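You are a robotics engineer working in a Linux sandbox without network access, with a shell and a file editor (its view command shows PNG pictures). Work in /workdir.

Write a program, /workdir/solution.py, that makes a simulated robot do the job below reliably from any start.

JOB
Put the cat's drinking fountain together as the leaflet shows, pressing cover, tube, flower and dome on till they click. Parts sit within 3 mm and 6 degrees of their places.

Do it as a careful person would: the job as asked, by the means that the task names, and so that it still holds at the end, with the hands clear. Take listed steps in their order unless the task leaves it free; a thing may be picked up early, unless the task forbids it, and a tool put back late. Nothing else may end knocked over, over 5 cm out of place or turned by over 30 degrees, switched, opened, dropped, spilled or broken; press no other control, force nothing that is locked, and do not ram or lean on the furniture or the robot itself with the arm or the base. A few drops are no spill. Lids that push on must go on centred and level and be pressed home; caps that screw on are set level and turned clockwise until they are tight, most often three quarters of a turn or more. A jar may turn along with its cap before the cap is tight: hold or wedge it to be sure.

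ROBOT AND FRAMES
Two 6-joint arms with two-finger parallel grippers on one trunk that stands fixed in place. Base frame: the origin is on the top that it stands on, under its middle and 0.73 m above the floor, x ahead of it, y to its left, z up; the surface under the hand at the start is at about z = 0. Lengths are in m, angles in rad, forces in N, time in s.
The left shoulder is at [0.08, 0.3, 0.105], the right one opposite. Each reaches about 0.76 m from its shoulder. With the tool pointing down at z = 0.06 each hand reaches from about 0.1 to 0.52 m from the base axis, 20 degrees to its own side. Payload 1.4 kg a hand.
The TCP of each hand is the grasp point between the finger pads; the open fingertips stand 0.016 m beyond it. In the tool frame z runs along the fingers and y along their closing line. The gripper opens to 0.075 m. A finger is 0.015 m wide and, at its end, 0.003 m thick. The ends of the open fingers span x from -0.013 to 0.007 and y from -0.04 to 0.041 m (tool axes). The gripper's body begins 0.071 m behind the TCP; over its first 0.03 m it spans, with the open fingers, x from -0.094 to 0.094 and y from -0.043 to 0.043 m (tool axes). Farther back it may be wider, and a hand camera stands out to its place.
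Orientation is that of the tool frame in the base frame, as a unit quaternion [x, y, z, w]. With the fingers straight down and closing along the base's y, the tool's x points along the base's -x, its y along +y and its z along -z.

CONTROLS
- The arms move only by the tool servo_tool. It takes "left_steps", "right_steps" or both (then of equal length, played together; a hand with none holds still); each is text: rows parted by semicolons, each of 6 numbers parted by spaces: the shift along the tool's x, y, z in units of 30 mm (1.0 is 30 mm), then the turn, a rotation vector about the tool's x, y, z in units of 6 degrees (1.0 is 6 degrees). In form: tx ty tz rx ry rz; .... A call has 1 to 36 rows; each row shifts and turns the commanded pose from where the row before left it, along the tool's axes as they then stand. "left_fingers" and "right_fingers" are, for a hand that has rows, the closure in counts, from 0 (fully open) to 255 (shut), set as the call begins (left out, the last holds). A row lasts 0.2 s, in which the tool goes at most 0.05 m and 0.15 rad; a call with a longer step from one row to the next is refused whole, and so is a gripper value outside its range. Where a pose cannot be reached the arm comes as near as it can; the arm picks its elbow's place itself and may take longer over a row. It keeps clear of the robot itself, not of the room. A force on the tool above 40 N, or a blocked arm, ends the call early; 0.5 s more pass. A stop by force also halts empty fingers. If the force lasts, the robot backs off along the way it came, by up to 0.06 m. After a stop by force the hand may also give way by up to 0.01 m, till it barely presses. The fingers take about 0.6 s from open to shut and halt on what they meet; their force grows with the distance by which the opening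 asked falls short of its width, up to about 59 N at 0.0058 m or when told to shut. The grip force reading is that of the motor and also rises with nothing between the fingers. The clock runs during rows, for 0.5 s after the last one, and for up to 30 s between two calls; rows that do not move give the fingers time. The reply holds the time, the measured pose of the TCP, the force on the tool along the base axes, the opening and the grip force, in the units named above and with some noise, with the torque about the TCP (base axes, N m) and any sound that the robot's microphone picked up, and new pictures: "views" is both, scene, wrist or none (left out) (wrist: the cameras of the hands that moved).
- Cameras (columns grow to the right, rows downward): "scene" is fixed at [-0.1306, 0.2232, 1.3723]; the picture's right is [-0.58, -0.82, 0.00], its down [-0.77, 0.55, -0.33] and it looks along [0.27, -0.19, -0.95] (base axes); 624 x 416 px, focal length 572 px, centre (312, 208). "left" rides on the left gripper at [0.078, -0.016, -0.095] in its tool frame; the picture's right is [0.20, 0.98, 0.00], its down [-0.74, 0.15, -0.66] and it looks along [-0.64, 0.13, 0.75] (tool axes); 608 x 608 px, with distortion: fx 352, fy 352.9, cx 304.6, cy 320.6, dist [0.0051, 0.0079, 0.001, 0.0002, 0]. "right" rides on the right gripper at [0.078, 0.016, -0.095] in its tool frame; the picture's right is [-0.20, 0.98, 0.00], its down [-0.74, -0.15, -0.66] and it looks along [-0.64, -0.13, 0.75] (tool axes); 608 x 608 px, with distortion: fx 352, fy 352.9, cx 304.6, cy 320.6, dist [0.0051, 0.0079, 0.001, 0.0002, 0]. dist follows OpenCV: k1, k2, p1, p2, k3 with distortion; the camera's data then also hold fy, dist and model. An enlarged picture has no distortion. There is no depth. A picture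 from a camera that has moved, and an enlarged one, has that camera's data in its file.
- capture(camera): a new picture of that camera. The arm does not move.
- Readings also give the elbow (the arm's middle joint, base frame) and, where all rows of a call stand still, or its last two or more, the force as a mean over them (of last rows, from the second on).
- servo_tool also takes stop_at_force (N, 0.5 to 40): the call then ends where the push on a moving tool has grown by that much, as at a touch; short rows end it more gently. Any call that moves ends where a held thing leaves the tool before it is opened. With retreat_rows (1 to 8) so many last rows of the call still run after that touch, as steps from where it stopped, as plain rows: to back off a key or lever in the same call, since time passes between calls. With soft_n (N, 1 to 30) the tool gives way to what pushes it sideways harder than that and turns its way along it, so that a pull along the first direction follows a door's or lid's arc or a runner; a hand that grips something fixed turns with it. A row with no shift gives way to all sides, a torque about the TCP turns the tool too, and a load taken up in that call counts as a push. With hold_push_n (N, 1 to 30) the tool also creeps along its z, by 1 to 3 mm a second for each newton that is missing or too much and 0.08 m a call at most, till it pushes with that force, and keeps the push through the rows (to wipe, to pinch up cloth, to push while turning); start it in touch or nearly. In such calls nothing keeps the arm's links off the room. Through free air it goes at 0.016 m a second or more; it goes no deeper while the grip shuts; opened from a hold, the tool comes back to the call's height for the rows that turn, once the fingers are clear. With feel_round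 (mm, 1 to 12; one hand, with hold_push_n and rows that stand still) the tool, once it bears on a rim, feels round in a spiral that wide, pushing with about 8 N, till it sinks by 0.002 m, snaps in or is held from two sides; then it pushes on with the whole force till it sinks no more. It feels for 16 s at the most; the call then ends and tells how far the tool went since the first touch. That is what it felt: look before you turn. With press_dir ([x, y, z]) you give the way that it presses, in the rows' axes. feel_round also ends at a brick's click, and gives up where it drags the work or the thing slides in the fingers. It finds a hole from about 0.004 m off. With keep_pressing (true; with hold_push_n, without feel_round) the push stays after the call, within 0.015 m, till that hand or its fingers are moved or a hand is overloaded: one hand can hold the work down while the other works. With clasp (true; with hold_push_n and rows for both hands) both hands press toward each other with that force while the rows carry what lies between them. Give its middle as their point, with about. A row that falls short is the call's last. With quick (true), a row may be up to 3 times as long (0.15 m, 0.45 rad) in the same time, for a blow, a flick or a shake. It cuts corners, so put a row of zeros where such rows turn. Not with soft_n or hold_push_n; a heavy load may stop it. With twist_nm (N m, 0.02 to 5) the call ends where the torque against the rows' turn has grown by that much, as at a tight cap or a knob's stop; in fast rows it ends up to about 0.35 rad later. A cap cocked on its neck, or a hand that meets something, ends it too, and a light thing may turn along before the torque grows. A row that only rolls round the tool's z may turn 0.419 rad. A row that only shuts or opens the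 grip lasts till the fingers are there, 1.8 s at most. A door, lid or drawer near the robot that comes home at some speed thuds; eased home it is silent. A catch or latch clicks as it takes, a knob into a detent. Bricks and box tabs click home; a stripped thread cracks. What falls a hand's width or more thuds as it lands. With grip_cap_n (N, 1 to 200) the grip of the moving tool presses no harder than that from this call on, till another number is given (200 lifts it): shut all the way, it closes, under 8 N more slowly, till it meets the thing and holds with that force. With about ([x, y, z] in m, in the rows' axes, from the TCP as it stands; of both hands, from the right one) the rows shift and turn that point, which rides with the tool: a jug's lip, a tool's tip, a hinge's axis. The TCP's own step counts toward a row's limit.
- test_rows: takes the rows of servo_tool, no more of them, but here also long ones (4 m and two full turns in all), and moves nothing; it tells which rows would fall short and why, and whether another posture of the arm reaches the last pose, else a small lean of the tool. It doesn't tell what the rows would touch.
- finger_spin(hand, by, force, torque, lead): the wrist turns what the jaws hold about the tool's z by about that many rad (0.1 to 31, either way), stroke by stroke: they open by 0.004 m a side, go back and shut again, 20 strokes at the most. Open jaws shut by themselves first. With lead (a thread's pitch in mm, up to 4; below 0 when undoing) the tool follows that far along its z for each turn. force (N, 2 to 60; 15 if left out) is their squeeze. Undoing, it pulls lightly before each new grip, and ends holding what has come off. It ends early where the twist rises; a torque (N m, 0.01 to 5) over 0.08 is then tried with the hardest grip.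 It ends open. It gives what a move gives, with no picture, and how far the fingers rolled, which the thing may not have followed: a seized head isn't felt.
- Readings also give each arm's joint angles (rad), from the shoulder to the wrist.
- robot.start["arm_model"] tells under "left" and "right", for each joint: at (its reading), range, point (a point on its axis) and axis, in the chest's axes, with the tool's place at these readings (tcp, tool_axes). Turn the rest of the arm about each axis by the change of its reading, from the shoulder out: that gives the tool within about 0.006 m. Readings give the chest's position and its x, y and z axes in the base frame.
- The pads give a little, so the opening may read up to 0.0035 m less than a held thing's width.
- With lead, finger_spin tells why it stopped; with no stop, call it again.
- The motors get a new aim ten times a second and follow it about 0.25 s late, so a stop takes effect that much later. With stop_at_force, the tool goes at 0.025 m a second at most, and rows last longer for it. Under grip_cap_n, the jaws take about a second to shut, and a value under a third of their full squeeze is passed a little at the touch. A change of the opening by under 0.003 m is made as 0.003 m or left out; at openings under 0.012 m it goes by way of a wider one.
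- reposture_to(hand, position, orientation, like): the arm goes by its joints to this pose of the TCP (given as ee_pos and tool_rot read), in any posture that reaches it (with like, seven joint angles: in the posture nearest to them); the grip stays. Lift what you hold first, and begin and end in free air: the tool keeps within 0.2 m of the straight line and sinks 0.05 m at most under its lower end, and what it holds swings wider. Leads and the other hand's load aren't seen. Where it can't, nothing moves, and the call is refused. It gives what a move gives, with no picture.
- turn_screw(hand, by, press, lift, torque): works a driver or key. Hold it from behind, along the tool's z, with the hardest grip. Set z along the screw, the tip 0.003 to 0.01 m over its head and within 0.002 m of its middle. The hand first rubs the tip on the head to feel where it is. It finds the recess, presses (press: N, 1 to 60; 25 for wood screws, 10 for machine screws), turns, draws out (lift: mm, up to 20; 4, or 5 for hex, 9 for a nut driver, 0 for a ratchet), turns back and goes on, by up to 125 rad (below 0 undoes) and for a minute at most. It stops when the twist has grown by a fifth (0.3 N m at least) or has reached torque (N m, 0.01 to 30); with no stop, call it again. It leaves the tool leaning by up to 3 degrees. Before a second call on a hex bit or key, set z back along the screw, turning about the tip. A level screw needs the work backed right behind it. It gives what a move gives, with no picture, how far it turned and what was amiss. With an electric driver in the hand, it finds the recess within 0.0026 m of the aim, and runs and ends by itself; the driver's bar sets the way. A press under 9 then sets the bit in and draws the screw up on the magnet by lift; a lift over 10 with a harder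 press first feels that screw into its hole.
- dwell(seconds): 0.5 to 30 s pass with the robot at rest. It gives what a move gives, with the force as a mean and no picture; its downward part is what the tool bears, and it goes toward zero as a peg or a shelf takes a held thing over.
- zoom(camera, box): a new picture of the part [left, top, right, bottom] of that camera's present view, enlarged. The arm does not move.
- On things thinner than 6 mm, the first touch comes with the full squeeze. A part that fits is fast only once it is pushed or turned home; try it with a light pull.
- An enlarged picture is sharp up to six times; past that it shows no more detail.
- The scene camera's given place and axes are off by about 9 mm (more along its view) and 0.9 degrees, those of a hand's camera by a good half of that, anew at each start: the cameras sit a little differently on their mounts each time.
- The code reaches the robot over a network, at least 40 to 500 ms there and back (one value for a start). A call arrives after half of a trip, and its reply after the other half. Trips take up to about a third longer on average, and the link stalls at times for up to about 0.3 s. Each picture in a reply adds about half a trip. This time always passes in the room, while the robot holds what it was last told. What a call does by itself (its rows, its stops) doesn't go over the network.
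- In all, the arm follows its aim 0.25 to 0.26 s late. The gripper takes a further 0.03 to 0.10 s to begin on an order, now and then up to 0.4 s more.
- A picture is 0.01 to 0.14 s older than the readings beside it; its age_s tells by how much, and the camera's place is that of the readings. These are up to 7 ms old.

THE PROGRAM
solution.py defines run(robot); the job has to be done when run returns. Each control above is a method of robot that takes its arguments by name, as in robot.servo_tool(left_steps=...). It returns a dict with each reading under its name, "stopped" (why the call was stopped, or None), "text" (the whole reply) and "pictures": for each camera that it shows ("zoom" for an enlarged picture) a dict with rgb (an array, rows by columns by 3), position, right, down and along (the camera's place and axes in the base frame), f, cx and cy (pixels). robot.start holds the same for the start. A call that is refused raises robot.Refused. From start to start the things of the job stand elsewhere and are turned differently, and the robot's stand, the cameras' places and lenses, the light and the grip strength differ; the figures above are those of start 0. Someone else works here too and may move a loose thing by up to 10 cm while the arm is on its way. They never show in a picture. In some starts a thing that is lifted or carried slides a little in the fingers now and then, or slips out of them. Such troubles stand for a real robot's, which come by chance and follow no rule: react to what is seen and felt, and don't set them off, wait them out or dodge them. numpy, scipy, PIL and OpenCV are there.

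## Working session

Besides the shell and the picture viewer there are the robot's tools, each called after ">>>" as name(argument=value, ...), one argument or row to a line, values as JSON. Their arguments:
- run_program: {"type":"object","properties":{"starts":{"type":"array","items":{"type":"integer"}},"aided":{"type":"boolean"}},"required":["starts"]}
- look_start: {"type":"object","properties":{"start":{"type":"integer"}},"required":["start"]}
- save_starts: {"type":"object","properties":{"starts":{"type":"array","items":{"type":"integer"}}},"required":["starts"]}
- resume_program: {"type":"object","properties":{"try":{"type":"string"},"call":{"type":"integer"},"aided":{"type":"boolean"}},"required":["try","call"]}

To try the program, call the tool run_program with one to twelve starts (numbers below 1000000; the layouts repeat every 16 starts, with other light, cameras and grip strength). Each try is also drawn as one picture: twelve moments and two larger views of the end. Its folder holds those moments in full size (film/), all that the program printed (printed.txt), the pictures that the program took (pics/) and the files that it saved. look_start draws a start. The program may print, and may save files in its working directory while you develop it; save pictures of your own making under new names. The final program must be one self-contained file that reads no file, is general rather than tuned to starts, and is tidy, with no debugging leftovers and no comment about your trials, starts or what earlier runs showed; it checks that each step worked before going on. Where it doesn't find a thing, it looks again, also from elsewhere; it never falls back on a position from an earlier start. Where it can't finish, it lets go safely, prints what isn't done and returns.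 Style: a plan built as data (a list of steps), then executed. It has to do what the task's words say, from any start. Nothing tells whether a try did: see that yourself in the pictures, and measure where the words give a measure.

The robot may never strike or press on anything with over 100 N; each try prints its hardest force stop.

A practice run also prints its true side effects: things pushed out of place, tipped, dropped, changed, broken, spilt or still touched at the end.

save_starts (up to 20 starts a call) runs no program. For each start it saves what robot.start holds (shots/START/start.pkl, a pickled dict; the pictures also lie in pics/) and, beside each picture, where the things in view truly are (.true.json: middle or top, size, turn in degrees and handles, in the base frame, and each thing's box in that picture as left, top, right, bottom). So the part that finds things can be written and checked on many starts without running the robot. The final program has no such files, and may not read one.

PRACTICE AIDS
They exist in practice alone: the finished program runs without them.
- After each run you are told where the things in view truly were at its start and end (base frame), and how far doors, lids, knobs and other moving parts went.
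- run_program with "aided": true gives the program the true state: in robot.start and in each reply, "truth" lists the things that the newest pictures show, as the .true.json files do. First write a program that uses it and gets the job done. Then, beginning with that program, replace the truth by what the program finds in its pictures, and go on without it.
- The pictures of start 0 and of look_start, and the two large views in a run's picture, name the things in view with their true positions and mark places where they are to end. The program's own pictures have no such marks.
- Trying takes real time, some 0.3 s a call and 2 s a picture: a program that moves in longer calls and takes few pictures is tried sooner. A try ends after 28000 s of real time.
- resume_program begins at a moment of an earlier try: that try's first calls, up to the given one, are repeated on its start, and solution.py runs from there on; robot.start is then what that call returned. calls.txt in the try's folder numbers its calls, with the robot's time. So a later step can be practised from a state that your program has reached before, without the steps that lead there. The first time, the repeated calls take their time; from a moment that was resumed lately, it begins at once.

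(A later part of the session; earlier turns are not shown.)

```bash
cd /workdir; for s in 102 103 104; do echo "=== $s"; sed -n '/STEP flower/,$p' runs/038_start$s/notes.txt | grep -v -E "compare|^pic" | cut -c1-170; done
```

```text
=== 102
#321 t578 STEP flower True real 2377 cpu 87 rss 376
   truth [([0.405, -0.051, 0.062], 169)]
CHECKPOINT flower call 321
#328 t594 doubtful dome sup 0.36 n107 err[-6.   2.7 -4.8] tilt 158.7/0 pic
#328 t594 inspect dome sup 0.88 n53 err[-0.9  1.1  1.6] tilt 0.3/0 pic 59
#332 t607 cut ["right hand out of reach, approached as far as the arm can: row 2 (row 2: the arm would meet the robot's body; short by 0.011 m and 0.052 rad)"]
#333 t607 take dome sup 0.89 n68 err[ 0.4 -1.2  1.2] tilt 1.0/0 pic 60 [ 1.2 -2.1 -0.5  1.2  0.3  0. ]
#334 t609 cut ["right hand out of reach, approached as far as the arm can: row 1 (row 1: the arm would meet the robot's body; short by 0.006 m and 0.0 rad)"]
#335 t610 cut ["right hand out of reach, approached as far as the arm can: row 1 (row 1: the arm would meet the robot's body; short by 0.011 m and 0.017 rad)"]
#336 t610 cut ["right hand out of reach, approached as far as the arm can: row 1 (row 1: the arm would meet the robot's body; short by 0.011 m and 0.017 rad)"]
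#337 t612 cut ["right hand out of reach, approached as far as the arm can: row 1 (row 1: the arm would meet the robot's body; short by 0.012 m and 0.017 rad)"]
#338 t612 cut ["right hand out of reach, approached as far as the arm can: row 1 (row 1: the arm would meet the robot's body; short by 0.012 m and 0.017 rad)"]
#339 t613 cut ["right hand out of reach, approached as far as the arm can: row 1 (row 1: the arm would meet the robot's body; short by 0.012 m and 0.017 rad)"]
#340 t614 cut ["right hand out of reach, approached as far as the arm can: row 1 (row 1: the arm would meet the robot's body; short by 0.012 m and 0.017 rad)"]
dome: the right arm's move ended early (None)
#346 t621 inspect basin sup 0.57 n359 err[ 0.9  1.6 -0.5] tilt 0.3/0 pic 61
#346 t621 fountain [ 0.2 -0.6 -0. ]
#352 t634 inspect dome sup 0.90 n68 err[-0.5 -1.6  1.9] tilt 1.0/0 pic 62
#354 t637 test right 12 right hand would fall short: row 6, 7, 8, 9, 10, 11, 12 (row 6: the arm would meet the robot's body; short by 0.01 m and 0.279 rad; another postur
#357 t641 test right 12 right hand would fall short: row 6, 7, 8, 9, 10, 11, 12 (row 6: the arm would meet the robot's body; short by 0.01 m and 0.279 rad; another postur
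#358 t641 test right 14 right hand would fall short: row 7, 8, 9, 10, 11, 12, 13, 14 (row 7: the arm would meet the robot's body; short by 0.01 m and 0.14 rad; another po
#361 t651 cut ["right hand out of reach, approached as far as the arm can: row 2 (row 2: the arm would meet the robot's body; short by 0.007 m and 0.035 rad)"]
#362 t651 take dome sup 0.90 n68 err[-0.6  0.7  1.5] tilt 0.9/0 pic 63 [ 0.1  2.2 -0.4 -0.9 -1.5  0. ]
#363 t653 cut ["right hand out of reach, approached as far as the arm can: row 3 (row 3: the arm would meet the robot's body; short by 0.011 m and 0.052 rad)"]
#364 t654 cut ["right hand out of reach, approached as far as the arm can: row 2 (row 2: the arm would meet the robot's body; short by 0.009 m and 0.035 rad)"]
#368 t659 reached [ 1.6  1.4  1.8  0.5 -0.2  0.2]
#369 t662 gap 0.031
#371 t663 grip dome sup 0.87 n56 err[-0.1  0.6  1.4] tilt 0.9/0 pic 64 [-1.4  0.3 -1.  -0.4 -0.2  0.1]
#381 t692 grip dome sup 0.87 n53 err[-0.2 -0.2  1.9] tilt 0.2/1 pic 66 [ 0.3 -0.3  0.4 -0.1  0.2  0.1]
#388 t699 grip dome sup 0.86 n56 err[ 0.7 -1.4  2.3] tilt 0.6/1 pic 69 [ 0.1  0.1  0.   0.1  0.1 -0. ]
#388 t699 measure [ 0.  0.  0. -0. -0.  0.] to home [ 0.2  0.  11.9 -0.5 -0.1  0.3]
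dome: the dome and its seat cannot be seen
#394 t708 inspect basin sup 0.56 n327 err[-2.3 -2.9  0.5] tilt 0.5/0 pic 70
#394 t708 fountain [-3.2 -5.5  0. ]
#397 t710 grip dome sup 0.85 n52 err[ 0.5 -1.4  2.2] tilt 1.0/2 pic 71 [-0.3 -0.4  0.   0.2  0.  -0. ]
#404 t718 grip dome sup 0.88 n48 err[ 0.6 -1.2  2.1] tilt 0.4/1 pic 74 [ 0.1  0.2 -0.8 -0.1 -0.1 -0. ]
#404 t718 measure [ 0.  0.  0. -0. -0.  0.] to home [ 0.6 -0.2  9.9 -0.5  0.3 -0.1]
dome: the dome and its seat cannot be seen
#404 t718 STEP dome False real 2852 cpu 103 rss 376
   truth [([0.372, -0.017, 0.143], 1)]
CHECKPOINT dome call 404
=== 103
#416 t722 STEP flower True real 2836 cpu 106 rss 375
   truth [([0.375, -0.015, 0.12], 0)]
CHECKPOINT flower call 416
#422 t732 doubtful dome sup 0.38 n119 err[-0.  -1.8 -4.8] tilt 172.4/0 pic
#422 t732 inspect dome sup 0.87 n69 err[ 1.2 -1.4  0.9] tilt 0.3/0 pic 87
#427 t744 take dome sup 0.04 n69 err[ 63.8 -10.6   3.7] tilt 2.5/0 pic 88 [ 1.6 -4.6  2.8 -2.6 -0.1 -0. ]
dome: the dome is no longer where it was
#433 t754 inspect basin sup 0.59 n317 err[ 1.8  2.3 -0.4] tilt 0.3/0 pic 89
#433 t754 fountain [ 0.7  3.6 -0. ]
#439 t766 doubtful dome sup 0.01 n69 err[62.1 -3.6 -2. ] tilt 1.6/0 pic
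#439 t766 inspect dome sup 0.00 n91 err[62.2 -6.4 -0.1] tilt 180.0/0 pic 90
#451 t782 suspect dome sup 0.89 n134 err[ 1.4  0.3 -4.4] tilt 173.8/0 pic
#457 t793 inspect dome sup 0.56 n122 err[ 1.5 -0.3 -9.9] tilt 175.6/0 pic 91
dome: the dome cannot be reached
#463 t805 inspect basin sup 0.59 n344 err[ 1.   0.1 -0.1] tilt 0.2/0 pic 92
#463 t805 fountain [-0.5 -2.4 -0. ]
#469 t821 inspect dome sup 0.54 n120 err[ 0.7 -1.1 -9.4] tilt 176.2/0 pic 93
dome: the dome cannot be reached
#469 t821 STEP dome False real 3121 cpu 119 rss 375
   truth [([0.306, -0.358, 0.018], 0)]
CHECKPOINT dome call 469
=== 104
#349 t579 STEP flower True real 2371 cpu 108 rss 367
   truth [([0.376, -0.015, 0.12], 0)]
CHECKPOINT flower call 349
#355 t591 inspect dome sup 0.55 n121 err[ 0.5 -0.5 -8.7] tilt 177.4/0 pic 70
dome: the dome cannot be reached
#362 t609 inspect basin sup 0.61 n269 err[ 2.6  2.3 -0.5] tilt 0.3/0 pic 71
#362 t609 fountain [ 0.9  4.8 -0. ]
#368 t624 inspect dome sup 0.53 n121 err[ 0.1 -3.1 -7.8] tilt 176.9/0 pic 72
#373 t636 take dome sup 0.84 n132 err[ 0.7 -0.1 -8.8] tilt 175.1/0 pic 73 [ 1.4  3.9 -1.  -6.   5.3  0. ]
#378 t646 reached [-0.8  0.2  0.  -0.   0.3 -0. ]
#379 t649 gap 0.031
#381 t651 grip dome sup 0.67 n111 err[ 0.1 -0.4 -8.4] tilt 173.3/0 pic 74 [-1.5 -0.6 -0.1  0.4 -2.   0. ]
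#381 t651 meeting [0.64, -0.01, 2.27, -0.81, 0.75, 1.54] [0.02, -0.21, 1.97, 1.17, 0.37, 1.37] 3.1385
#384 t660 grip dome sup 0.70 n114 err[ 1.5  8.6 -0.8] tilt 88.7/92 pic 75 [  3.4   0.4  -2.8   2.4 -13.3   0.4]
#387 t665 meeting [0.96, -0.24, 2.5, -0.97, 1.15, 0.37] [-0.07, -0.5, 2.09, 1.13, 0.33, 0.56] 2.9063
#392 t671 grip dome sup 0.70 n117 err[ 3.2 10.  -0.8] tilt 67.8/95 pic 76 [ 1.  -0.1 -0.6  0.7  0.8  0.1]
#397 t680 take dome sup 0.58 n38 err[ 1.2 10.9  2.8] tilt 74.7/95 pic 77 [-0.4  0.3  4.6 -7.5 -2.3 10.5]
#402 t687 reached [ 0.1  0.3  1.1 -0.  -0.2 -0.1]
#403 t690 gap 0.0313
#406 t693 grip dome sup 0.66 n57 err[0.6 9.  1.6] tilt 73.5/95 pic 78 [ -0.1  -0.1   1.5   1.9 -15.2  -0.2]
#409 t698 grip dome sup 0.64 n67 err[ 4.  -0.6  8.3] tilt 2.3/159 pic 79 [ 0.6  0.9 -0.5  1.6  1.1  0.1]
#422 t717 inspect dome sup 0.75 n67 err[ 2.1  2.6 10. ] tilt 10.1/168 pic 80
#427 t726 take dome sup 0.78 n68 err[2.8 0.4 8.6] tilt 7.2/168 pic 81 [ 0.4 -1.3 -1.4  5.7  1.7 -0.7]
#431 t732 reached [-0.5 -0.2  0.6 -0.1  0.1  0. ]
#432 t735 gap 0.0308
#434 t736 grip dome sup 0.60 n57 err[ 2.3 -0.1  9.4] tilt 7.8/167 pic 82 [ -0.2   0.   -1.   -2.2 -10.4   0.3]
#434 t736 meeting [1.3, -0.05, 2.02, 0.21, 2.29, 0.82] [0.07, -0.3, 2.31, 0.77, 0.56, 1.09] 2.6764
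#439 t755 grip dome sup 0.49 n59 err[-8.6  2.   6.1] tilt 56.1/140 pic 83 [ 0.2  0.8 -0.7 -1.8 -2.4  0.3]
#444 t763 take dome sup 0.35 n45 err[-4.9  2.8  9.4] tilt 60.4/140 pic 84 [ 2.8  0.2  3.9 -3.5 -3.2 -2.8]
dome: the dome is no longer where it was
#450 t774 inspect basin sup 0.61 n265 err[-0.3  3.1  0.1] tilt 0.1/0 pic 85
#450 t774 fountain [-2.8  0.6  0. ]
#450 t774 meeting [1.3, -0.23, 1.9, 0.54, 1.92, -1.73] [0.35, -0.43, 1.87, 1.06, 0.97, 1.61] 2.8279
#455 t791 grip dome sup 0.69 n59 err[-6.3  5.7  6.5] tilt 57.6/114 pic 86 [ 1.6 -0.7 -0.4  0.7 -1.5 -0.2]
#460 t799 take dome sup 0.38 n40 err[-6.9  5.6  8.2] tilt 53.3/114 pic 87 [-0.7  0.4  1.2  3.7  2.4  1.2]
dome: the dome is no longer where it was
#460 t799 STEP dome False real 3119 cpu 135 rss 367
   truth [([0.281, -0.055, 0.244], 114)]
CHECKPOINT dome call 460
```

```bash
cd /workdir; cat src/55_scout.py src/60_handle.py
```

```text
# ---------------------------------------------------------------- looking round

# Tool poses as (heading toward the other arm, radius, height, outward pitch, roll).
LOOKOUTS = [(-4, .36, .135, 4, 0), (40, .42, .18, 20, 0), (48, .31, .165, 6, 0), (60, .27, .16, 0, 80),
            (-10, .31, .18, 10, 110), (-20, .19, .16, 0, -45), (10, .23, .16, 0, -80),
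            (40, .19, .16, 0, -80), (90, .23, .18, 10, -80), (60, .27, .18, 10, -80),
            (20, .42, .18, 20, -110)]
PARKED = (-5, .26, .16, 0, 0)


class Scout:
    """Moves the two arms through free air and looks at things."""

    def __init__(self, robot):
        self.room = Room()
        self.arms = left, right = Arm(robot, "left"), Arm(robot, "right")
        left.other, right.other = right, left

    def travel(self, arm, goal, onward=(), make_way=True):
        """Takes the arm to a posture, round whatever is in the way, provided that it could go on
        from there to the onward tool poses. The other arm may make way."""
        make_way = make_way and not arm.other.held and not self.parked(arm.other)
        onward = [arm.true.solve(tool, goal)[0][0] for tool in onward]
        try:
            route = Space(self.room, arm).route(goal, onward, 1 if make_way else 6)
        except NoWay:
            if not make_way:
                raise
            self.park(arm.other)
            route = Space(self.room, arm).route(goal, onward, 6)
        legs = [(*sweep(start, end, 0.028), end, end) for start, end in zip(route, route[1:])]
        arm.follow(np.vstack(legs)[:-1])

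    def parked(self, arm):
        return np.abs(arm.posture - arm.posture_at(*PARKED)).max() < 0.1

    def park(self, arm):
        if not self.parked(arm):
            self.travel(arm, arm.posture_at(*PARKED), make_way=False)

    def tour(self):
        """Pictures of the whole table, from the hands that are free."""
        views = []
        for arm in self.arms:
            for lookout in (*LOOKOUTS, PARKED) * (not arm.held):
                with suppress(NoWay):
                    self.travel(arm, arm.posture_at(*lookout))
                    views.append(arm.look())
        return views

    def recalibrate(self, views, sightings):
        calibrate(self.arms, [sighting for sighting in sightings if len(sighting[2]) > 1])
        for view in views:
            view.arm.place_view(view)

    def survey(self):
        """Finds all things, and from their pictures the errors of the arms."""
        for arm in self.arms:
            arm.measure_mount()
        self.understand(self.tour())

    def understand(self, views):
        room, basin, best = self.room, self.room.basin, None
        top = TopView(views, BOARD_TOP + basin.shape.height)
        for _, (guess,) in top.candidates("basin", top.covered(room.clouds(), True), 3):
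            basin.pose = shifted(guess, Z * BOARD_TOP)
            sighting = room.sightings(basin, views, doubt_of([14 * MM, 14 * MM, 8 * MM], 2.5 * DEG))
            best = sighting if best is None or len(sighting[2]) > len(best[2]) else best
            if len(best[2]) > 5:
                break
        self.recalibrate(views, [best])
        room.find(basin, TopView(views, BOARD_TOP + basin.shape.height), views)
        room.find(room.board, TopView(views, BOARD_TOP), views)
        top = TopView(views, 0.025)
        for thing in room.things.values():
            if thing.shape.radius > 0.05 and thing is not basin:
                room.find(thing, top, views)
        level = [thing for thing in (room.board, *room.standing())
                 if thing.pose is not None and angle(thing.pose[:3, 2], Z) < 2 * DEG]
        self.recalibrate(views, [room.sightings(thing, views, doubt_of(4 * MM, 0.8 * DEG, spin_doubt(thing.shape) / 8))
                                 for thing in level])
        for thing in room.board, *room.standing():
            thing.pose = room.examine(thing, thing.pose, views, 3 * MM, 0.5 * DEG).pose
        for thing, height in (room.board, 0), (basin, BOARD_TOP):
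            thing.pose = frame([*thing.pose[:2, 3], height], swing(thing.pose[:3, 2], Z) @ thing.pose[:3, :3])
        top = TopView(views, 0.025)
        for thing in room.things.values():
            if thing.pose is None:
                room.find(thing, top, views)

    def vantage(self, arm, targets, elevation=55, apart=(), distance=0.19):
        """Takes the arm's camera where it has a good view of the targets (shape, pose): from
        about that elevation, and across the lines of sight from the eyes in apart."""
        middle = np.mean([carry(pose, Z * shape.height / 2) for shape, pose in targets], 0)
        cameras = arm.true.pose(arm.lookouts) @ arm.mount
        outward = cameras[:, :3, 3] - middle
        lines = unit(outward)
        merits = -(((np.linalg.norm(outward, axis=1) - distance) / 0.08) ** 2
                   + (np.arccos(-np.sum(lines * cameras[:, :3, 2], 1)) / (24 * DEG)) ** 4
                   + ((np.arcsin(lines[:, 2]) / DEG - elevation) / 16) ** 2
                   + sum(2.5 * (lines @ unit(eye - middle)) ** 2 for eye in apart)
                   + 1.5 * span(arm.posture, arm.lookouts))
        merits -= 4 * arm.bad_luck(arm.lookouts)
        space, options = Space(self.room, arm), []
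        solids = [(shape, pose) for shape, pose in (*self.room.solids(), *targets)
                  if np.linalg.norm(pose[:3, 3] - middle) < 0.15]
        for k in np.argsort(-merits)[:500]:
            if space.for_posture(arm.lookouts[k]).min() > 0.02:
                tool = arm.true.pose(arm.lookouts[k])
                seen = min(arm.camera(tool).share_seen(*target, solids) for target in targets)
                room = space.other_tree.query(carry(tool, hand_skin(75)[::20]))[0].min()
                options.append((merits[k] + 6 * seen + 4 * min(room / 0.06, 1), k))
            if len(options) == 40:
                break
        for _, k in sorted(options, reverse=True)[:4]:
            try:
                return self.travel(arm, arm.lookouts[k])
            except NoWay:
                continue
        raise NoWay(f"the {arm.name} camera finds no place to look from")

    def nearest_arm(self, place):
        free = [arm for arm in self.arms if not arm.held]
        return min(free, key=lambda arm: np.linalg.norm(arm.told.points[0] - place))

    def inspect(self, thing):
        """Measures a loose thing from close by, from two sides; tells whether it was there."""
        room, shape, arm, views = self.room, thing.shape, self.nearest_arm(thing.middle), []
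        for _ in range(2):
            self.vantage(arm, [(shape, thing.pose)], 50, [view.eye for view in views], 0.17 + shape.radius)
            views.append(arm.look(surround(shape, thing.pose, 12 * MM)))
        fit = room.examine(thing, thing.pose, views, 3 * MM, min(6 * DEG, 2 * MM / shape.radius))
        if fit is None or fit.support < 0.5:
            NOTE("doubtful", thing, fit, [])
            guesses = [shifted(pose, thing.middle * [1, 1, 0]) for pose in footprints(thing.kind)[1]]
            fit = room.best_way(thing, guesses, views)
        NOTE("inspect", thing, fit, views[-1:])
        if fit is None or fit.support < 0.42:
            thing.pose = None
            return False
        thing.pose = fit.pose
        return True

    def follow_fountain(self):
        """Measures anew where the basin stands; what has been built into it goes along."""
        built = [thing for thing in self.room.standing() if thing.fitted or thing is self.room.basin]
        top = self.room["plate"] if self.room["plate"] in built else self.room.basin
        before = top.pose
        try:
            self.seek(top)
            shift = (top.pose - before)[:3, 3] * [1, 1, 0]
        finally:
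            top.pose = before
        NOTE("fountain", shift)
        if np.linalg.norm(shift) > 3 * MM:
            for thing in built:
                thing.pose = shifted(thing.pose, shift)

    def look_about(self, place):
        """Pictures of the surroundings of a place, from three sides."""
        arm, views = self.nearest_arm(place), []
        for _ in range(3):
            with suppress(NoWay):
                self.vantage(arm, [(SHAPES["plate"], frame(place * [1, 1, 0]))], 70,
                             [view.eye for view in views[::2]], 0.3)
                views += [arm.look(), arm.look(surround(SHAPES["plate"], frame(place * [1, 1, 0]), 0.035))]
        return views

    def seek(self, thing):
        """Makes sure of where a loose thing is, looking farther and farther afield if need be."""
        if thing.pose is not None:
            thing.last_seen = thing.middle
            if self.inspect(thing):
                return
        for near in [True] * (thing.last_seen is not None) + [False]:
            views = self.look_about(thing.last_seen) if near else self.tour()
            for fit in self.room.suspects(thing, TopView(views, 0.02), views)[:3]:
                thing.pose = fit.pose
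                NOTE("suspect", thing, fit, [])
                if self.inspect(thing):
                    return
        raise Mishap(f"the {thing.kind} is nowhere to be seen")


def NOTE(*a):
    pass


# ---------------------------------------------------------------- picking up and handing over

BACK = frame(-0.04 * Z)                 # from a grasp to where the hand waits before it
PITCH_CHANGES = (0, 3, -3, 6, -6, 10, -10, 15, -15, 22, -22, *range(30, 340, 15))


@dataclass(frozen=True)
class Hold:
    """A way to take a thing: across a width (mm) at a height on its axis (mm), best with the tool
    tipped by the pitch (degrees) from straight down that axis."""
    width: float
    height: float
    pitch: float
    squeeze: float = 25
    spins: tuple = tuple(range(0, 360, 15))
    offset: float = 0

    def opening(self, spare):
        return min((self.width + spare) * MM, FULL_GAP)

    @property
    def closing(self):
        """The gap to ask for and the limit of the squeeze; a soft thing is only just dented."""
        return (0, self.squeeze) if self.squeeze else (self.opening(-2.3), 200)


@lru_cache(None)
def grips(kind, hold):
    """The poses in the tool's axes in which a thing can be so held, and the drawback of each."""
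    shape, found, drawbacks = SHAPES[kind], [], []
    place, blocks = np.array([hold.offset, 0, hold.height]) * MM, hand_blocks(round(hold.width + 1))
    for change in PITCH_CHANGES:
        tipped = turn((180 - hold.pitch - change) * DEG * Y)
        for shallow in 0, 2:
            poses = [frame(PAD + shallow * MM * Z) @ inverse(frame(place, turn(spin * DEG * Z) @ tipped)) @ flip
                     for flip in shape.flips for spin in hold.spins]
            if distances(blocks, carry(poses[0], shape.skin), 0).min() > -0.5 * MM:
                found += poses
                drawbacks += [min(abs(change), 360 - change, 20) / 25 + 0.3 * shallow] * len(poses)
    return np.array(found), np.array(drawbacks)


def right_way_up(shape, grip):
    """The same grip, with the end of a two-ended thing that is nearer the hand as its top."""
    return min((grip @ flip for flip in shape.flips), key=lambda option: option[2, 2])


def footing(arm):
    """The pose, in the tool's axes, of the spot on which the load would be stood. If the load
    is held very steeply it is let go a little tipped, so that the hand stays off the board."""
    axis, origin = arm.grip[:3, 2], arm.grip[:3, 3]
    righting = turn(unit(np.cross(axis, -Z)) * max(angle(axis, -Z) - 33 * DEG, 0))
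    depth = np.min((carry(arm.grip, arm.held.shape.corners) - origin) @ righting @ axis)
    return frame(origin + depth * righting @ axis, righting @ arm.grip[:3, :3])


@dataclass
class Grasp:
    arm: Arm
    hold: Hold
    grip: np.ndarray
    opening: float
    posture: np.ndarray         # in which the arm waits before the thing
    merit: float


def ease(linkage, postures):
    """How far postures are from the joints' limits, from 0 (at one) to 1 (well away)."""
    room = np.minimum(postures - linkage.limits[:, 0], linkage.limits[:, 1] - postures)
    return np.clip(room / 0.25, 0, 1).min(-1)


def within_reach(arm, tools, *shifts):
    """For tool poses and each shift of them: the postures, and the least ease (0 if out of reach)."""
    if not len(tools):
        return np.zeros((0, 6)), np.zeros(0)
    postures, reached = arm.true.solve(tools)
    least = ease(arm.true, postures) * reached
    for shift in shifts:
        kept = np.flatnonzero(least)
        moved = tools[kept].copy()
        moved[:, :3, 3] += (np.zeros((len(tools), 3)) + shift)[kept]
        if len(kept):
            others, reached = arm.true.solve(moved, postures[kept])
            least[kept] = np.minimum(least[kept], ease(arm.true, others) * reached)
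    return postures, least


class Handler(Scout):
    """Takes things into the fingers, passes them on and stands them down."""

    def holder(self):
        return next((arm for arm in self.arms if arm.held), None)

    def grasps(self, thing, pose, hold):
        """The ways in which either arm can take a thing at that pose, the best first."""
        options, drawbacks = grips(thing.kind, hold)
        tools = pose @ np.linalg.inv(options)
        kept = tools[:, 2, 2] < -0.55
        tools, options, drawbacks, found = tools[kept], options[kept], drawbacks[kept], []
        for arm in self.arms:
            ahead = tools[:, :3, 3] - (tools @ BACK)[:, :3, 3]
            hovers, eases = within_reach(arm, tools @ BACK, ahead, ahead + 0.025 * Z)
            merits = eases - drawbacks - 0.3 * (1 + tools[:, 2, 2]) - arm.bad_luck(hovers)
            space = Space(self.room, arm, [thing], alone=True)
            for k in [k for k in np.argsort(-merits) if eases[k]][:250]:
                for spare in 16, 8:
                    clear = space.for_hand(tools[k], hold.opening(spare)).min()
                    if clear > 0.7 * MM:
                        merit = merits[k] + min(clear / (6 * MM), 1) + spare / 32
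                        found.append(Grasp(arm, hold, options[k], hold.opening(spare), hovers[k], merit))
                    if clear > 5 * MM or clear < -8 * MM:
                        break
        return sorted(found, key=lambda grasp: -grasp.merit)

    def take(self, thing, grasp):
        """Closes the fingers on a thing, after a last look at it from close by."""
        arm, shape, giver = grasp.arm, thing.shape, grasp.arm.other
        handed = giver.held is thing
        pose = giver.tool @ giver.grip if handed else thing.pose
        arm.failures.append(grasp.posture)
        arm.set_fingers(grasp.opening)
        tool = pose @ inverse(grasp.grip)
        self.travel(arm, grasp.posture, [tool @ frame(0.002 * Z), shifted(tool, 0.025 * Z * (not handed))])
        arm.settle(tool @ BACK, 3 * MM)
        view = arm.look(surround(shape, pose, 8 * MM))
        view.blockers = [body for body in view.blockers if body[0] is not shape]
        doubt = doubt_of(2.2 * MM, min(3 * DEG, 1 * MM / shape.radius), spin_doubt(shape) / 4,
                         pose[:3, :3], Z * shape.height / 2)
        fit = locate([view], shape, pose, doubt, self.room.solids(thing))
        NOTE("take", thing, fit, [view], between(pose, fit.pose))
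        if fit.support < 0.4:
            raise Mishap(f"the {thing.kind} is no longer where it was")
        tool = fit.pose @ inverse(grasp.grip)
        arm.settle(tool @ frame(-0.016 * Z))
        arm.reach(tool)
        NOTE("reached", between(arm.tool, tool))
        if np.linalg.norm(between(arm.tool, tool)[:3]) < 4.5 * MM:
            arm.set_fingers(*grasp.hold.closing)
        NOTE("gap", arm.gap)
        if abs(arm.gap / MM - grasp.hold.width + 0.5) > 2.6:
            arm.set_fingers(grasp.opening)
            arm.glide(tool @ BACK)
            raise Mishap(f"the fingers did not close on the {thing.kind}")
        arm.failures.pop()
        arm.held, arm.hold, arm.grip = thing, grasp.hold, right_way_up(shape, grasp.grip)
        thing.pose = None
        if handed:
            giver.held = None
            giver.set_fingers(giver.hold.opening(14))
            with suppress(NoWay):
                giver.glide(giver.tool @ BACK)
        else:
            arm.rise(0.022)
        arm.measure_grip()

    def meetings(self, giver, hold, suits):
        """Postures in which the giver can offer its load, each with the other hand's grasp."""
        taker, thing, random = giver.other, giver.held, np.random.default_rng(0)
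        blocks, skin = hand_blocks(round(hold.opening(12) / MM)), hand_skin(round(giver.gap / MM))
        options, drawbacks = grips(thing.kind, hold)
        clear = np.array([distances(blocks, carry(grip @ inverse(giver.grip), skin), 5 * MM).min()
                          if suits(taker, grip) else 0 for grip in options])
        options, drawbacks = options[clear > 1.5 * MM], (drawbacks - clear / (5 * MM))[clear > 1.5 * MM]
        if not len(options):
            return
        postures = random.uniform(*(giver.told.limits.T + [[0.15], [-0.15]]), (300000, 6))
        poses = giver.true.pose(postures) @ giver.grip
        kept = np.flatnonzero(np.all(np.abs(poses[:, :3, 3] - [0.27, 0, 0.21]) < [0.08, 0.1, 0.06], 1))
        offers, picks = random.choice(kept, 12000), random.integers(len(options), size=12000)
        tools = poses[offers] @ np.linalg.inv(options)[picks]
        kept = tools[:, :3, 2] @ unit(np.array([0.5, -taker.side, -0.8])) > 0.5
        postures, picks, tools = postures[offers[kept]], picks[kept], tools[kept]
        hovers, eases = within_reach(taker, tools @ BACK, (tools - tools @ BACK)[:, :3, 3])
        merits = (eases + ease(giver.true, postures) - drawbacks[picks] - taker.bad_luck(hovers)
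                  - 0.5 * (tools[:, 2, 2] + giver.true.pose(postures)[:, 2, 2]))
        spaces = [Space(self.room, arm, alone=True) for arm in (giver, taker)]
        for k in [k for k in np.argsort(-merits) if eases[k]][:150]:
            apart = np.linalg.norm(giver.bones(postures[k])[:, None] - taker.bones(hovers[k]), axis=2).min()
            clear = min(*spaces[0].for_posture(postures[k]), *spaces[1].for_posture(hovers[k]))
            if apart > 2 * ARM_RADIUS + 0.05 and clear > 0.02:
                yield postures[k], Grasp(taker, hold, options[picks[k]], hold.opening(12), hovers[k], merits[k])

    def hand_over(self, giver, hold, suits):
        """Passes the load to the other hand, in a grip that suits; tells whether there was a way."""
        for posture, grasp in islice(self.meetings(giver, hold, suits), 0, 40, 4):
            NOTE("meeting", posture.round(2).tolist(), grasp.posture.round(2).tolist(), grasp.merit)
            with suppress(NoWay):
                self.park(grasp.arm)
                self.travel(giver, posture)
                giver.measure_grip()
                self.take(giver.held, grasp)
                return True
        return False

    def free_spots(self, arm):
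        """Poses in which the arm can stand its load upright on the board, the handiest first."""
        shape, space = arm.held.shape, Space(self.room, arm, alone=True)
        places = np.mgrid[0.18:0.48:0.02, -0.34:0.35:0.02, BOARD_TOP:1].reshape(3, -1).T
        places = places[np.argsort(np.linalg.norm(places - [0.3, 0.17 * arm.side, 0], axis=1))]
        places = places[space.tree.query(places + Z * 0.01)[0] > min(shape.radius, 0.04) + 0.015]
        for place in places[:120]:
            poses = np.array([frame(place, turn(spin * DEG * Z)) for spin in range(0, 360, 20)])
            tools = poses @ inverse(footing(arm))
            postures, eases = within_reach(arm, frame(0.03 * Z) @ tools, -0.03 * Z)
            for k in np.argsort(0.2 * np.abs(postures[:, 5]) - eases)[:9]:
                corners = carry(poses[k], shape.corners)
                if (eases[k] > 0.3 and np.all(self.room.floor(corners) > 0)
                        and space.tree.query(corners)[0].min() > 0.015
                        and space.for_hand(tools[k], arm.hold.opening(10)).min() > 0.7 * MM
                        and space.for_posture(postures[k]).min() > 0.012):
                    yield poses[k], postures[k]
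                    if shape.fold in (0, 6):
                        break

    def stand_down(self, arm, pose, posture):
        """Stands the load on a free spot."""
        self.travel(arm, posture, [pose @ inverse(footing(arm))])
        arm.measure_grip()
        tool = pose @ inverse(footing(arm))
        arm.settle(shifted(tool, 0.015 * Z), 2 * MM)
        arm.reach(shifted(tool, -0.5 * MM * Z))
        self.release(arm, pose)

    def release(self, arm, pose):
        """Lets go of the load, which stands at that pose, and lifts the hand clear."""
        arm.let_go().pose = pose
        arm.set_fingers(arm.hold.opening(8))
        arm.rise(0.02)

    def put_away(self, arm):
        """Stands the load down wherever it can."""
        for spot in islice(self.free_spots(arm), 12):
            with suppress(NoWay):
                return self.stand_down(arm, *spot)
        raise Mishap(f"there is no place for the {arm.held.kind}")
```

```bash
cd /workdir; cat src/45_room.py src/50_space.py
```

```text
# ---------------------------------------------------------------- what stands where

@dataclass(eq=False)
class Thing:
    kind: str
    pose: np.ndarray = None         # None while it is not known, or the thing is in a hand
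    fitted: bool = False            # whether it has been built into the fountain
    last_seen: np.ndarray = None    # where to start looking for it once it is lost

    @property
    def shape(self):
        return SHAPES[self.kind]

    @property
    def middle(self):
        return carry(self.pose, Z * self.shape.height / 2)

    def lose(self):
        self.last_seen, self.pose, self.fitted = self.middle, None, False


BOARD_STUDS = {"holder": (-108 * MM, 60 * MM, BOARD_TOP), "peg": (-108 * MM, -60 * MM, BOARD_TOP)}
TRUNK = [post(47, (0, 0, 0), (0, 0, 46)), box((-39, 39), (-39, 39), (0, 96)),
         post(20, (0, 0, 90), (-140, 0, 400))]
ARM_FOOT = [box((20, 104), (190, 395), (0, 12)), box((15, 100), (260, 340), (0, 120))]


@lru_cache(None)
def robot_clouds():
    trunk, foot = (np.vstack([block.skin(5 * MM) for block in blocks]) for blocks in (TRUNK, ARM_FOOT))
    return [trunk, foot, foot * [1, -1, 1]]


class Room:
    """All that is known of the things round the robot."""

    def __init__(self):
        self.things = {}
        for kind in LOOKS:
            for name in ("first filter", "second filter") if kind == "filter" else (kind,):
                self.things[name] = Thing(kind)
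        self.board, self.basin = self.things.pop("board"), self.things["basin"]

    def __getitem__(self, name):
        return self.things[name]

    def standing(self, *without):
        return [thing for thing in self.things.values()
                if thing.pose is not None and thing not in without]

    def solids(self, *without):
        studs = BOARD_STUDS.items() if self.board.pose is not None else ()
        return ([(thing.shape, thing.pose) for thing in self.standing(*without)]
                + [(SHAPES[kind], self.board.pose @ frame(place)) for kind, place in studs])

    def clouds(self, *without):
        """Points all over each body that stands in the room."""
        return robot_clouds() + [carry(pose, shape.skin) for shape, pose in self.solids(*without)]

    def fence(self):
        """Points along the board's edge, and others that keep the hands from the unknown past
        its ends and its far side."""
        if self.board.pose is None:
            return np.zeros((0, 3))
        ends = np.mgrid[0:0.25:0.01, -0.43:0.44:0.86, 0:0.16:0.01].reshape(3, -1).T
        back = np.mgrid[0.24:0.25:0.1, -0.43:0.43:0.01, 0:0.3:0.01].reshape(3, -1).T
        edge = along(self.board.shape.lines[1], 2)[:, :3] * MM
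        return carry(self.board.pose, np.vstack([ends, back, edge]))

    def floor(self, points):
        """The height of the table or the board under each point."""
        if self.board.pose is None:
            return np.full(len(points), BOARD_TOP)
        local = np.abs(carry(inverse(self.board.pose), points)[:, :2])
        return BOARD_TOP * np.all(local < self.board.shape.corners.max(0)[:2], 1)

    def resting(self, shape, pose):
        """The poses in which a thing may rest there: level, or tipped over the board's edge."""
        skin = carry(pose, shape.skin[::7])
        high = self.floor(skin) > 0
        steps = [np.zeros(3)]
        if 0.1 < high.mean() < 0.97:
            axis = unit(np.cross(Z, skin[~high].mean(0) - skin[high].mean(0)))
            steps += [axis * share * min(30 * DEG, BOARD_TOP / shape.radius) for share in (0.5, 0.9)]
        poses, middle = [], frame(skin.mean(0))
        for step in steps:
            tipped = nudged(middle, np.r_[0, 0, 0, step]) @ inverse(middle) @ pose
            points = carry(tipped, shape.skin[::7])
            poses.append(shifted(tipped, Z * np.max(self.floor(points) - points[:, 2])))
        return poses

    def examine(self, thing, guess, views, shift=6 * MM, tilt=4 * DEG, most=3):
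        """Fits a thing near a guessed pose in up to three views; None if none shows the place."""
        shape, others = thing.shape, self.solids(thing)
        chosen = best_views(views, shape, guess, most, others)
        if not chosen:
            return None
        pivot = Z * shape.height * (0.8 if guess[2, 2] > 0.5 else 0.5)
        doubt = doubt_of([shift, shift, 3 * MM], tilt, spin_doubt(shape), guess[:3, :3], pivot)
        spins = np.arange(0, 60, 15) if shape.fold == 6 and most > 1 else [0]
        fits = [max((locate(chosen[:1], shape, guess @ frame(rotation=turn(spin * DEG * Z)), doubt, others)
                     for spin in spins), key=lambda fit: fit.support)]
        if thing.kind == "dish":
            guess = fix_spin(chosen[0], shape, fits[0].pose, others)
            fits = [refine(chosen[:1], shape, guess, guess, doubt, others)]
        for view in chosen[1:]:
            last = fits[-1]
            slack = doubt_of(2.2 * MM, 0.5 * DEG, spin_doubt(shape) / 16, last.pose[:3, :3])
            fits.append(locate([view], shape, last.pose, last.doubt + slack, others, keep=2))
        weights, supports = [3, 2, 1][:len(fits)], [fit.support for fit in fits]
        support = min(np.average(supports, weights=weights), 0.2 + min(supports[:2]))
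        return Fit(fits[-1].pose, support, np.average([fit.count for fit in fits], weights=weights),
                   fits[-1].doubt)

    def best_way(self, thing, guesses, views):
        """Of the guessed ways for a thing to lie at one place, the one that explains most edges."""
        if thing is self.board:
            return self.examine(thing, guesses[0], views, tilt=0.3 * DEG)
        shape, usual = thing.shape, LOOKS[thing.kind].leans[0] * DEG
        tilt = min(5 * DEG, 1.5 * MM / shape.radius)

        def merit(pose, fit):
            if fit is None or abs((fit.pose - pose)[2] @ [0, 0, shape.height / 2, 1]) > 7 * MM:
                return -np.inf
            odds = 1 if abs(angle(fit.pose[:3, 2], Z) - usual) < 40 * DEG else 0.7
            return (fit.support - 0.25) * fit.count * odds

        poses = [pose for guess in guesses for pose in self.resting(shape, guess)]
        if len(poses) > 9:
            poses.sort(key=lambda pose: -merit(pose, self.examine(thing, pose, views, tilt=tilt, most=1)))
            del poses[4:]
        tried = [(pose, self.examine(thing, pose, views, tilt=tilt)) for pose in poses]
        best = max(tried, key=lambda pair: merit(*pair))
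        return best[1] if merit(*best) > -np.inf else None

    def suspects(self, thing, top, views):
        """Fits at the places of the map where a thing may be, the likeliest first."""
        thing.pose, found = None, []
        taken = top.covered(self.clouds(), thing.shape.radius > 0.05)
        for score, guesses in top.candidates(thing.kind, taken, 7):
            fit = self.best_way(thing, guesses, views) or Fit(self.resting(thing.shape, guesses[0])[0], 0.2, 0, None)
            fit.support *= min(1, 0.4 + 4 * fit.count / len(thing.shape.fixed_edges))
            near = thing.last_seen is not None and np.linalg.norm((fit.pose[:3, 3] - thing.last_seen)[:2]) < 0.125
            found.append((fit.support + 0.06 * min(score, 3) + 0.12 * near, fit))
            if fit.support > 0.64:
                break
        return [fit for _, fit in sorted(found, key=lambda pair: -pair[0])]

    def find(self, thing, top, views):
        """Looks for a thing on the map; tells whether it was found."""
        for fit in self.suspects(thing, top, views)[:1]:
            thing.pose = fit.pose if fit.support > 0.38 else None
        return thing.pose is not None

    def sightings(self, thing, views, doubt):
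        """A level thing's shape, its height, and its fit in each view that shows enough of it."""
        shape, others, pairs = thing.shape, self.solids(thing), []
        points = carry(thing.pose, shape.fixed_edges[::8, :3] * MM)
        for view in views:
            if np.mean(~view.hidden(points, others)) > (0.12 if thing is self.board else 0.6):
                fit = locate([view], shape, thing.pose, doubt, others, keep=2)
                pairs += [(view, fit)] * (fit.support > 0.5)
        return shape, 0 if thing is self.board else self.floor(thing.pose[None, :3, 3])[0], pairs


# ---------------------------------------------------------------- keeping clear

def thinned(points, spacing):
    cells = np.round(points / spacing).astype(np.int64) @ [1, 1 << 16, 1 << 32]
    return points[np.unique(cells, return_index=True)[1]]


def inside(points, low, high):
    x, y, z = points.T
    return (x > low[0]) & (x < high[0]) & (y > low[1]) & (y < high[1]) & (z > low[2]) & (z < high[2])


def distances(blocks, points, limit):
    """How far each point is from the nearest of the blocks, told up to the limit."""
    found = np.full(len(points), float(limit))
    for block in blocks:
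        near = inside(points, block.hull.min_bound - limit, block.hull.max_bound + limit)
        found[near] = np.minimum(found[near], block.distance(points[near]))
    return found


class Space:
    """The free room for one arm. Its measures are the clearances from the floor and from each
    body, the other arm last, told up to ENOUGH."""
    ENOUGH = 0.022

    def __init__(self, room, arm, without=(), alone=False):
        self.room, self.arm = room, arm
        clouds = room.clouds(*without) + [room.fence()] + ([] if alone else [arm.other.cloud()])
        clouds = [thinned(cloud, 2.5 * MM) for cloud in clouds]
        self.points = np.asfortranarray(np.vstack(clouds))
        self.owners = np.repeat(1 + np.arange(len(clouds)), [len(cloud) for cloud in clouds])
        self.tree = cKDTree(self.points)
        self.other_tree = None if alone else cKDTree(clouds[-1])

    def tally(self, lowest, indices, gaps):
        least = np.full(self.owners[-1] + 1, self.ENOUGH)
        least[0] = np.min(lowest[:, 2] - self.room.floor(lowest), initial=self.ENOUGH)
        near = gaps < self.ENOUGH
        np.minimum.at(least, self.owners[indices[near]], gaps[near])
        return least

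    def for_hand(self, tool, gap):
        blocks = hand_blocks(round(gap / MM))
        corners = carry(tool, np.vstack([block.hull.points for block in blocks]))
        low, high = corners.min(0) - self.ENOUGH, corners.max(0) + self.ENOUGH
        near = np.flatnonzero(inside(self.points, low, high))
        local = carry(inverse(tool), self.points[near])
        return self.tally(corners, near, distances(blocks, local, self.ENOUGH))

    def for_points(self, points, radius=0.0):
        gaps, indices = self.tree.query(points, distance_upper_bound=self.ENOUGH + radius)
        return self.tally(points - radius * Z, indices, gaps - radius)

    def for_posture(self, posture):
        """For the hand, the rest of the arm and the load, one after the other."""
        arm, tool, bones = self.arm, self.arm.true.pose(posture), self.arm.bones(posture)
        gaps = [self.for_hand(tool, arm.gap), self.for_points(bones[9:], ARM_RADIUS)]
        if self.other_tree:
            gaps[1][-1] = min(self.ENOUGH, self.other_tree.query(bones)[0].min() - ARM_RADIUS)
        if arm.held:
            skin = arm.held.shape.skin
            gaps.append(self.for_points(carry(tool @ arm.grip, skin[::max(1, len(skin) // 700)])))
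        return np.concatenate(gaps)

    def route(self, goal, onward, tries):
        """A chain of postures from where the arm is to the goal. The robot has to agree to it,
        and to the onward postures."""
        ends, refused = np.array([self.arm.posture, goal]), []
        places = self.arm.true.pose(ends)[:, :3, 3]
        gaps = np.array([self.for_posture(end) for end in ends])
        slack = np.minimum(gaps - 1.5 * MM, gaps / 2)
        if gaps[1].min() < -0.5 * MM:
            raise NoWay(f"the {self.arm.name} arm has no room where it should go")

        @lru_cache(None)
        def margin(*posture):
            """How much of the wanted clearance there is; less is wanted near a cramped end."""
            apart = np.linalg.norm(places - self.arm.true.pose(np.array(posture))[:3, 3], axis=1)
            wanted = np.minimum(0.016, (slack + 0.12 * apart[:, None]).min(0))
            least = np.minimum(wanted, 0)
            return np.min((self.for_posture(np.array(posture)) - least) / (wanted - least + 1e-6))

        def free(posture, share):
            return (all(span(posture, place) > size for place, size in refused)
                    and margin(*posture) > share)

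        for _ in range(tries):
            chains = (self.chain(ends, partial(free, share=share)) for share in (1, 0.6))
            chain = next((chain for chain in chains if chain is not None), None)
            if chain is None:
                raise NoWay(f"the {self.arm.name} arm finds no free way")
            spacing = max(0.04, span(chain[:-1], chain[1:]).sum() / (33 - len(chain)))
            way = [posture for leg in zip(chain, chain[1:]) for posture in sweep(*leg, spacing)]
            obstacle = self.arm.obstacle([*way, *onward])
            if obstacle is None:
                return chain
            if obstacle >= len(way) - 1:
                break
            refused.append((way[obstacle], min(0.07, 0.8 * span(ends, way[obstacle]).min())))
        raise NoWay(f"the {self.arm.name} arm is not let through")

    def chain(self, ends, free):
        """The shortest chain of free postures between two ends, if there is one."""
        def passable(start, end):
            postures = sweep(start, end)
            return all(map(free, [*postures[-3::-5], *postures]))

        if passable(*ends):
            return ends
        nodes, checked = np.vstack([ends, self.raised(ends)]), set()
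        costs = span(nodes[:, None], nodes) + 0.06
        for _ in range(900):
            lengths, before = dijkstra(costs, indices=1, return_predecessors=True)
            if np.isinf(lengths[0]):
                break
            chain = [0]
            while chain[-1] != 1:
                chain.append(before[chain[-1]])
            for a, b in zip(chain, chain[1:]):
                if b != 1 and not free(nodes[b]):
                    costs[b], costs[:, b] = np.inf, np.inf
                    break
                if (a, b) not in checked and not passable(nodes[a], nodes[b]):
                    costs[a, b] = costs[b, a] = np.inf
                    costs[[a, b]] += 0.03       # steers the search away from here
                    costs[:, [a, b]] += 0.03
                    break
                checked.add((a, b))
            else:
                return nodes[chain]
        return None

    def raised(self, ends):
        """Postures above the two ends of a route and between them, with the tool tipped outward."""
        random, linkage = np.random.default_rng(0), self.arm.true
        shares = np.r_[np.zeros(90), np.ones(90), random.random(60)]
        seeds = ends[0] + shares[:, None] * (ends[1] - ends[0])
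        goals = []
        for tool in linkage.pose(seeds):
            rise, spread = random.uniform(0.01, 0.16), random.choice([0.15, 0.3, 0.9])
            left = unit(np.cross(Z, tool[:3, 3] - linkage.points[0]))
            up = Z if random.random() < 0.8 else -tool[:3, 2]
            shift = rise * (up + spread * random.standard_normal(3) * [1, 1, 0.3])
            goals.append(nudged(tool, np.r_[shift, -left * random.uniform(0, 4) * rise]))
        postures, reached = linkage.solve(goals, seeds)
        return postures[reached]
```

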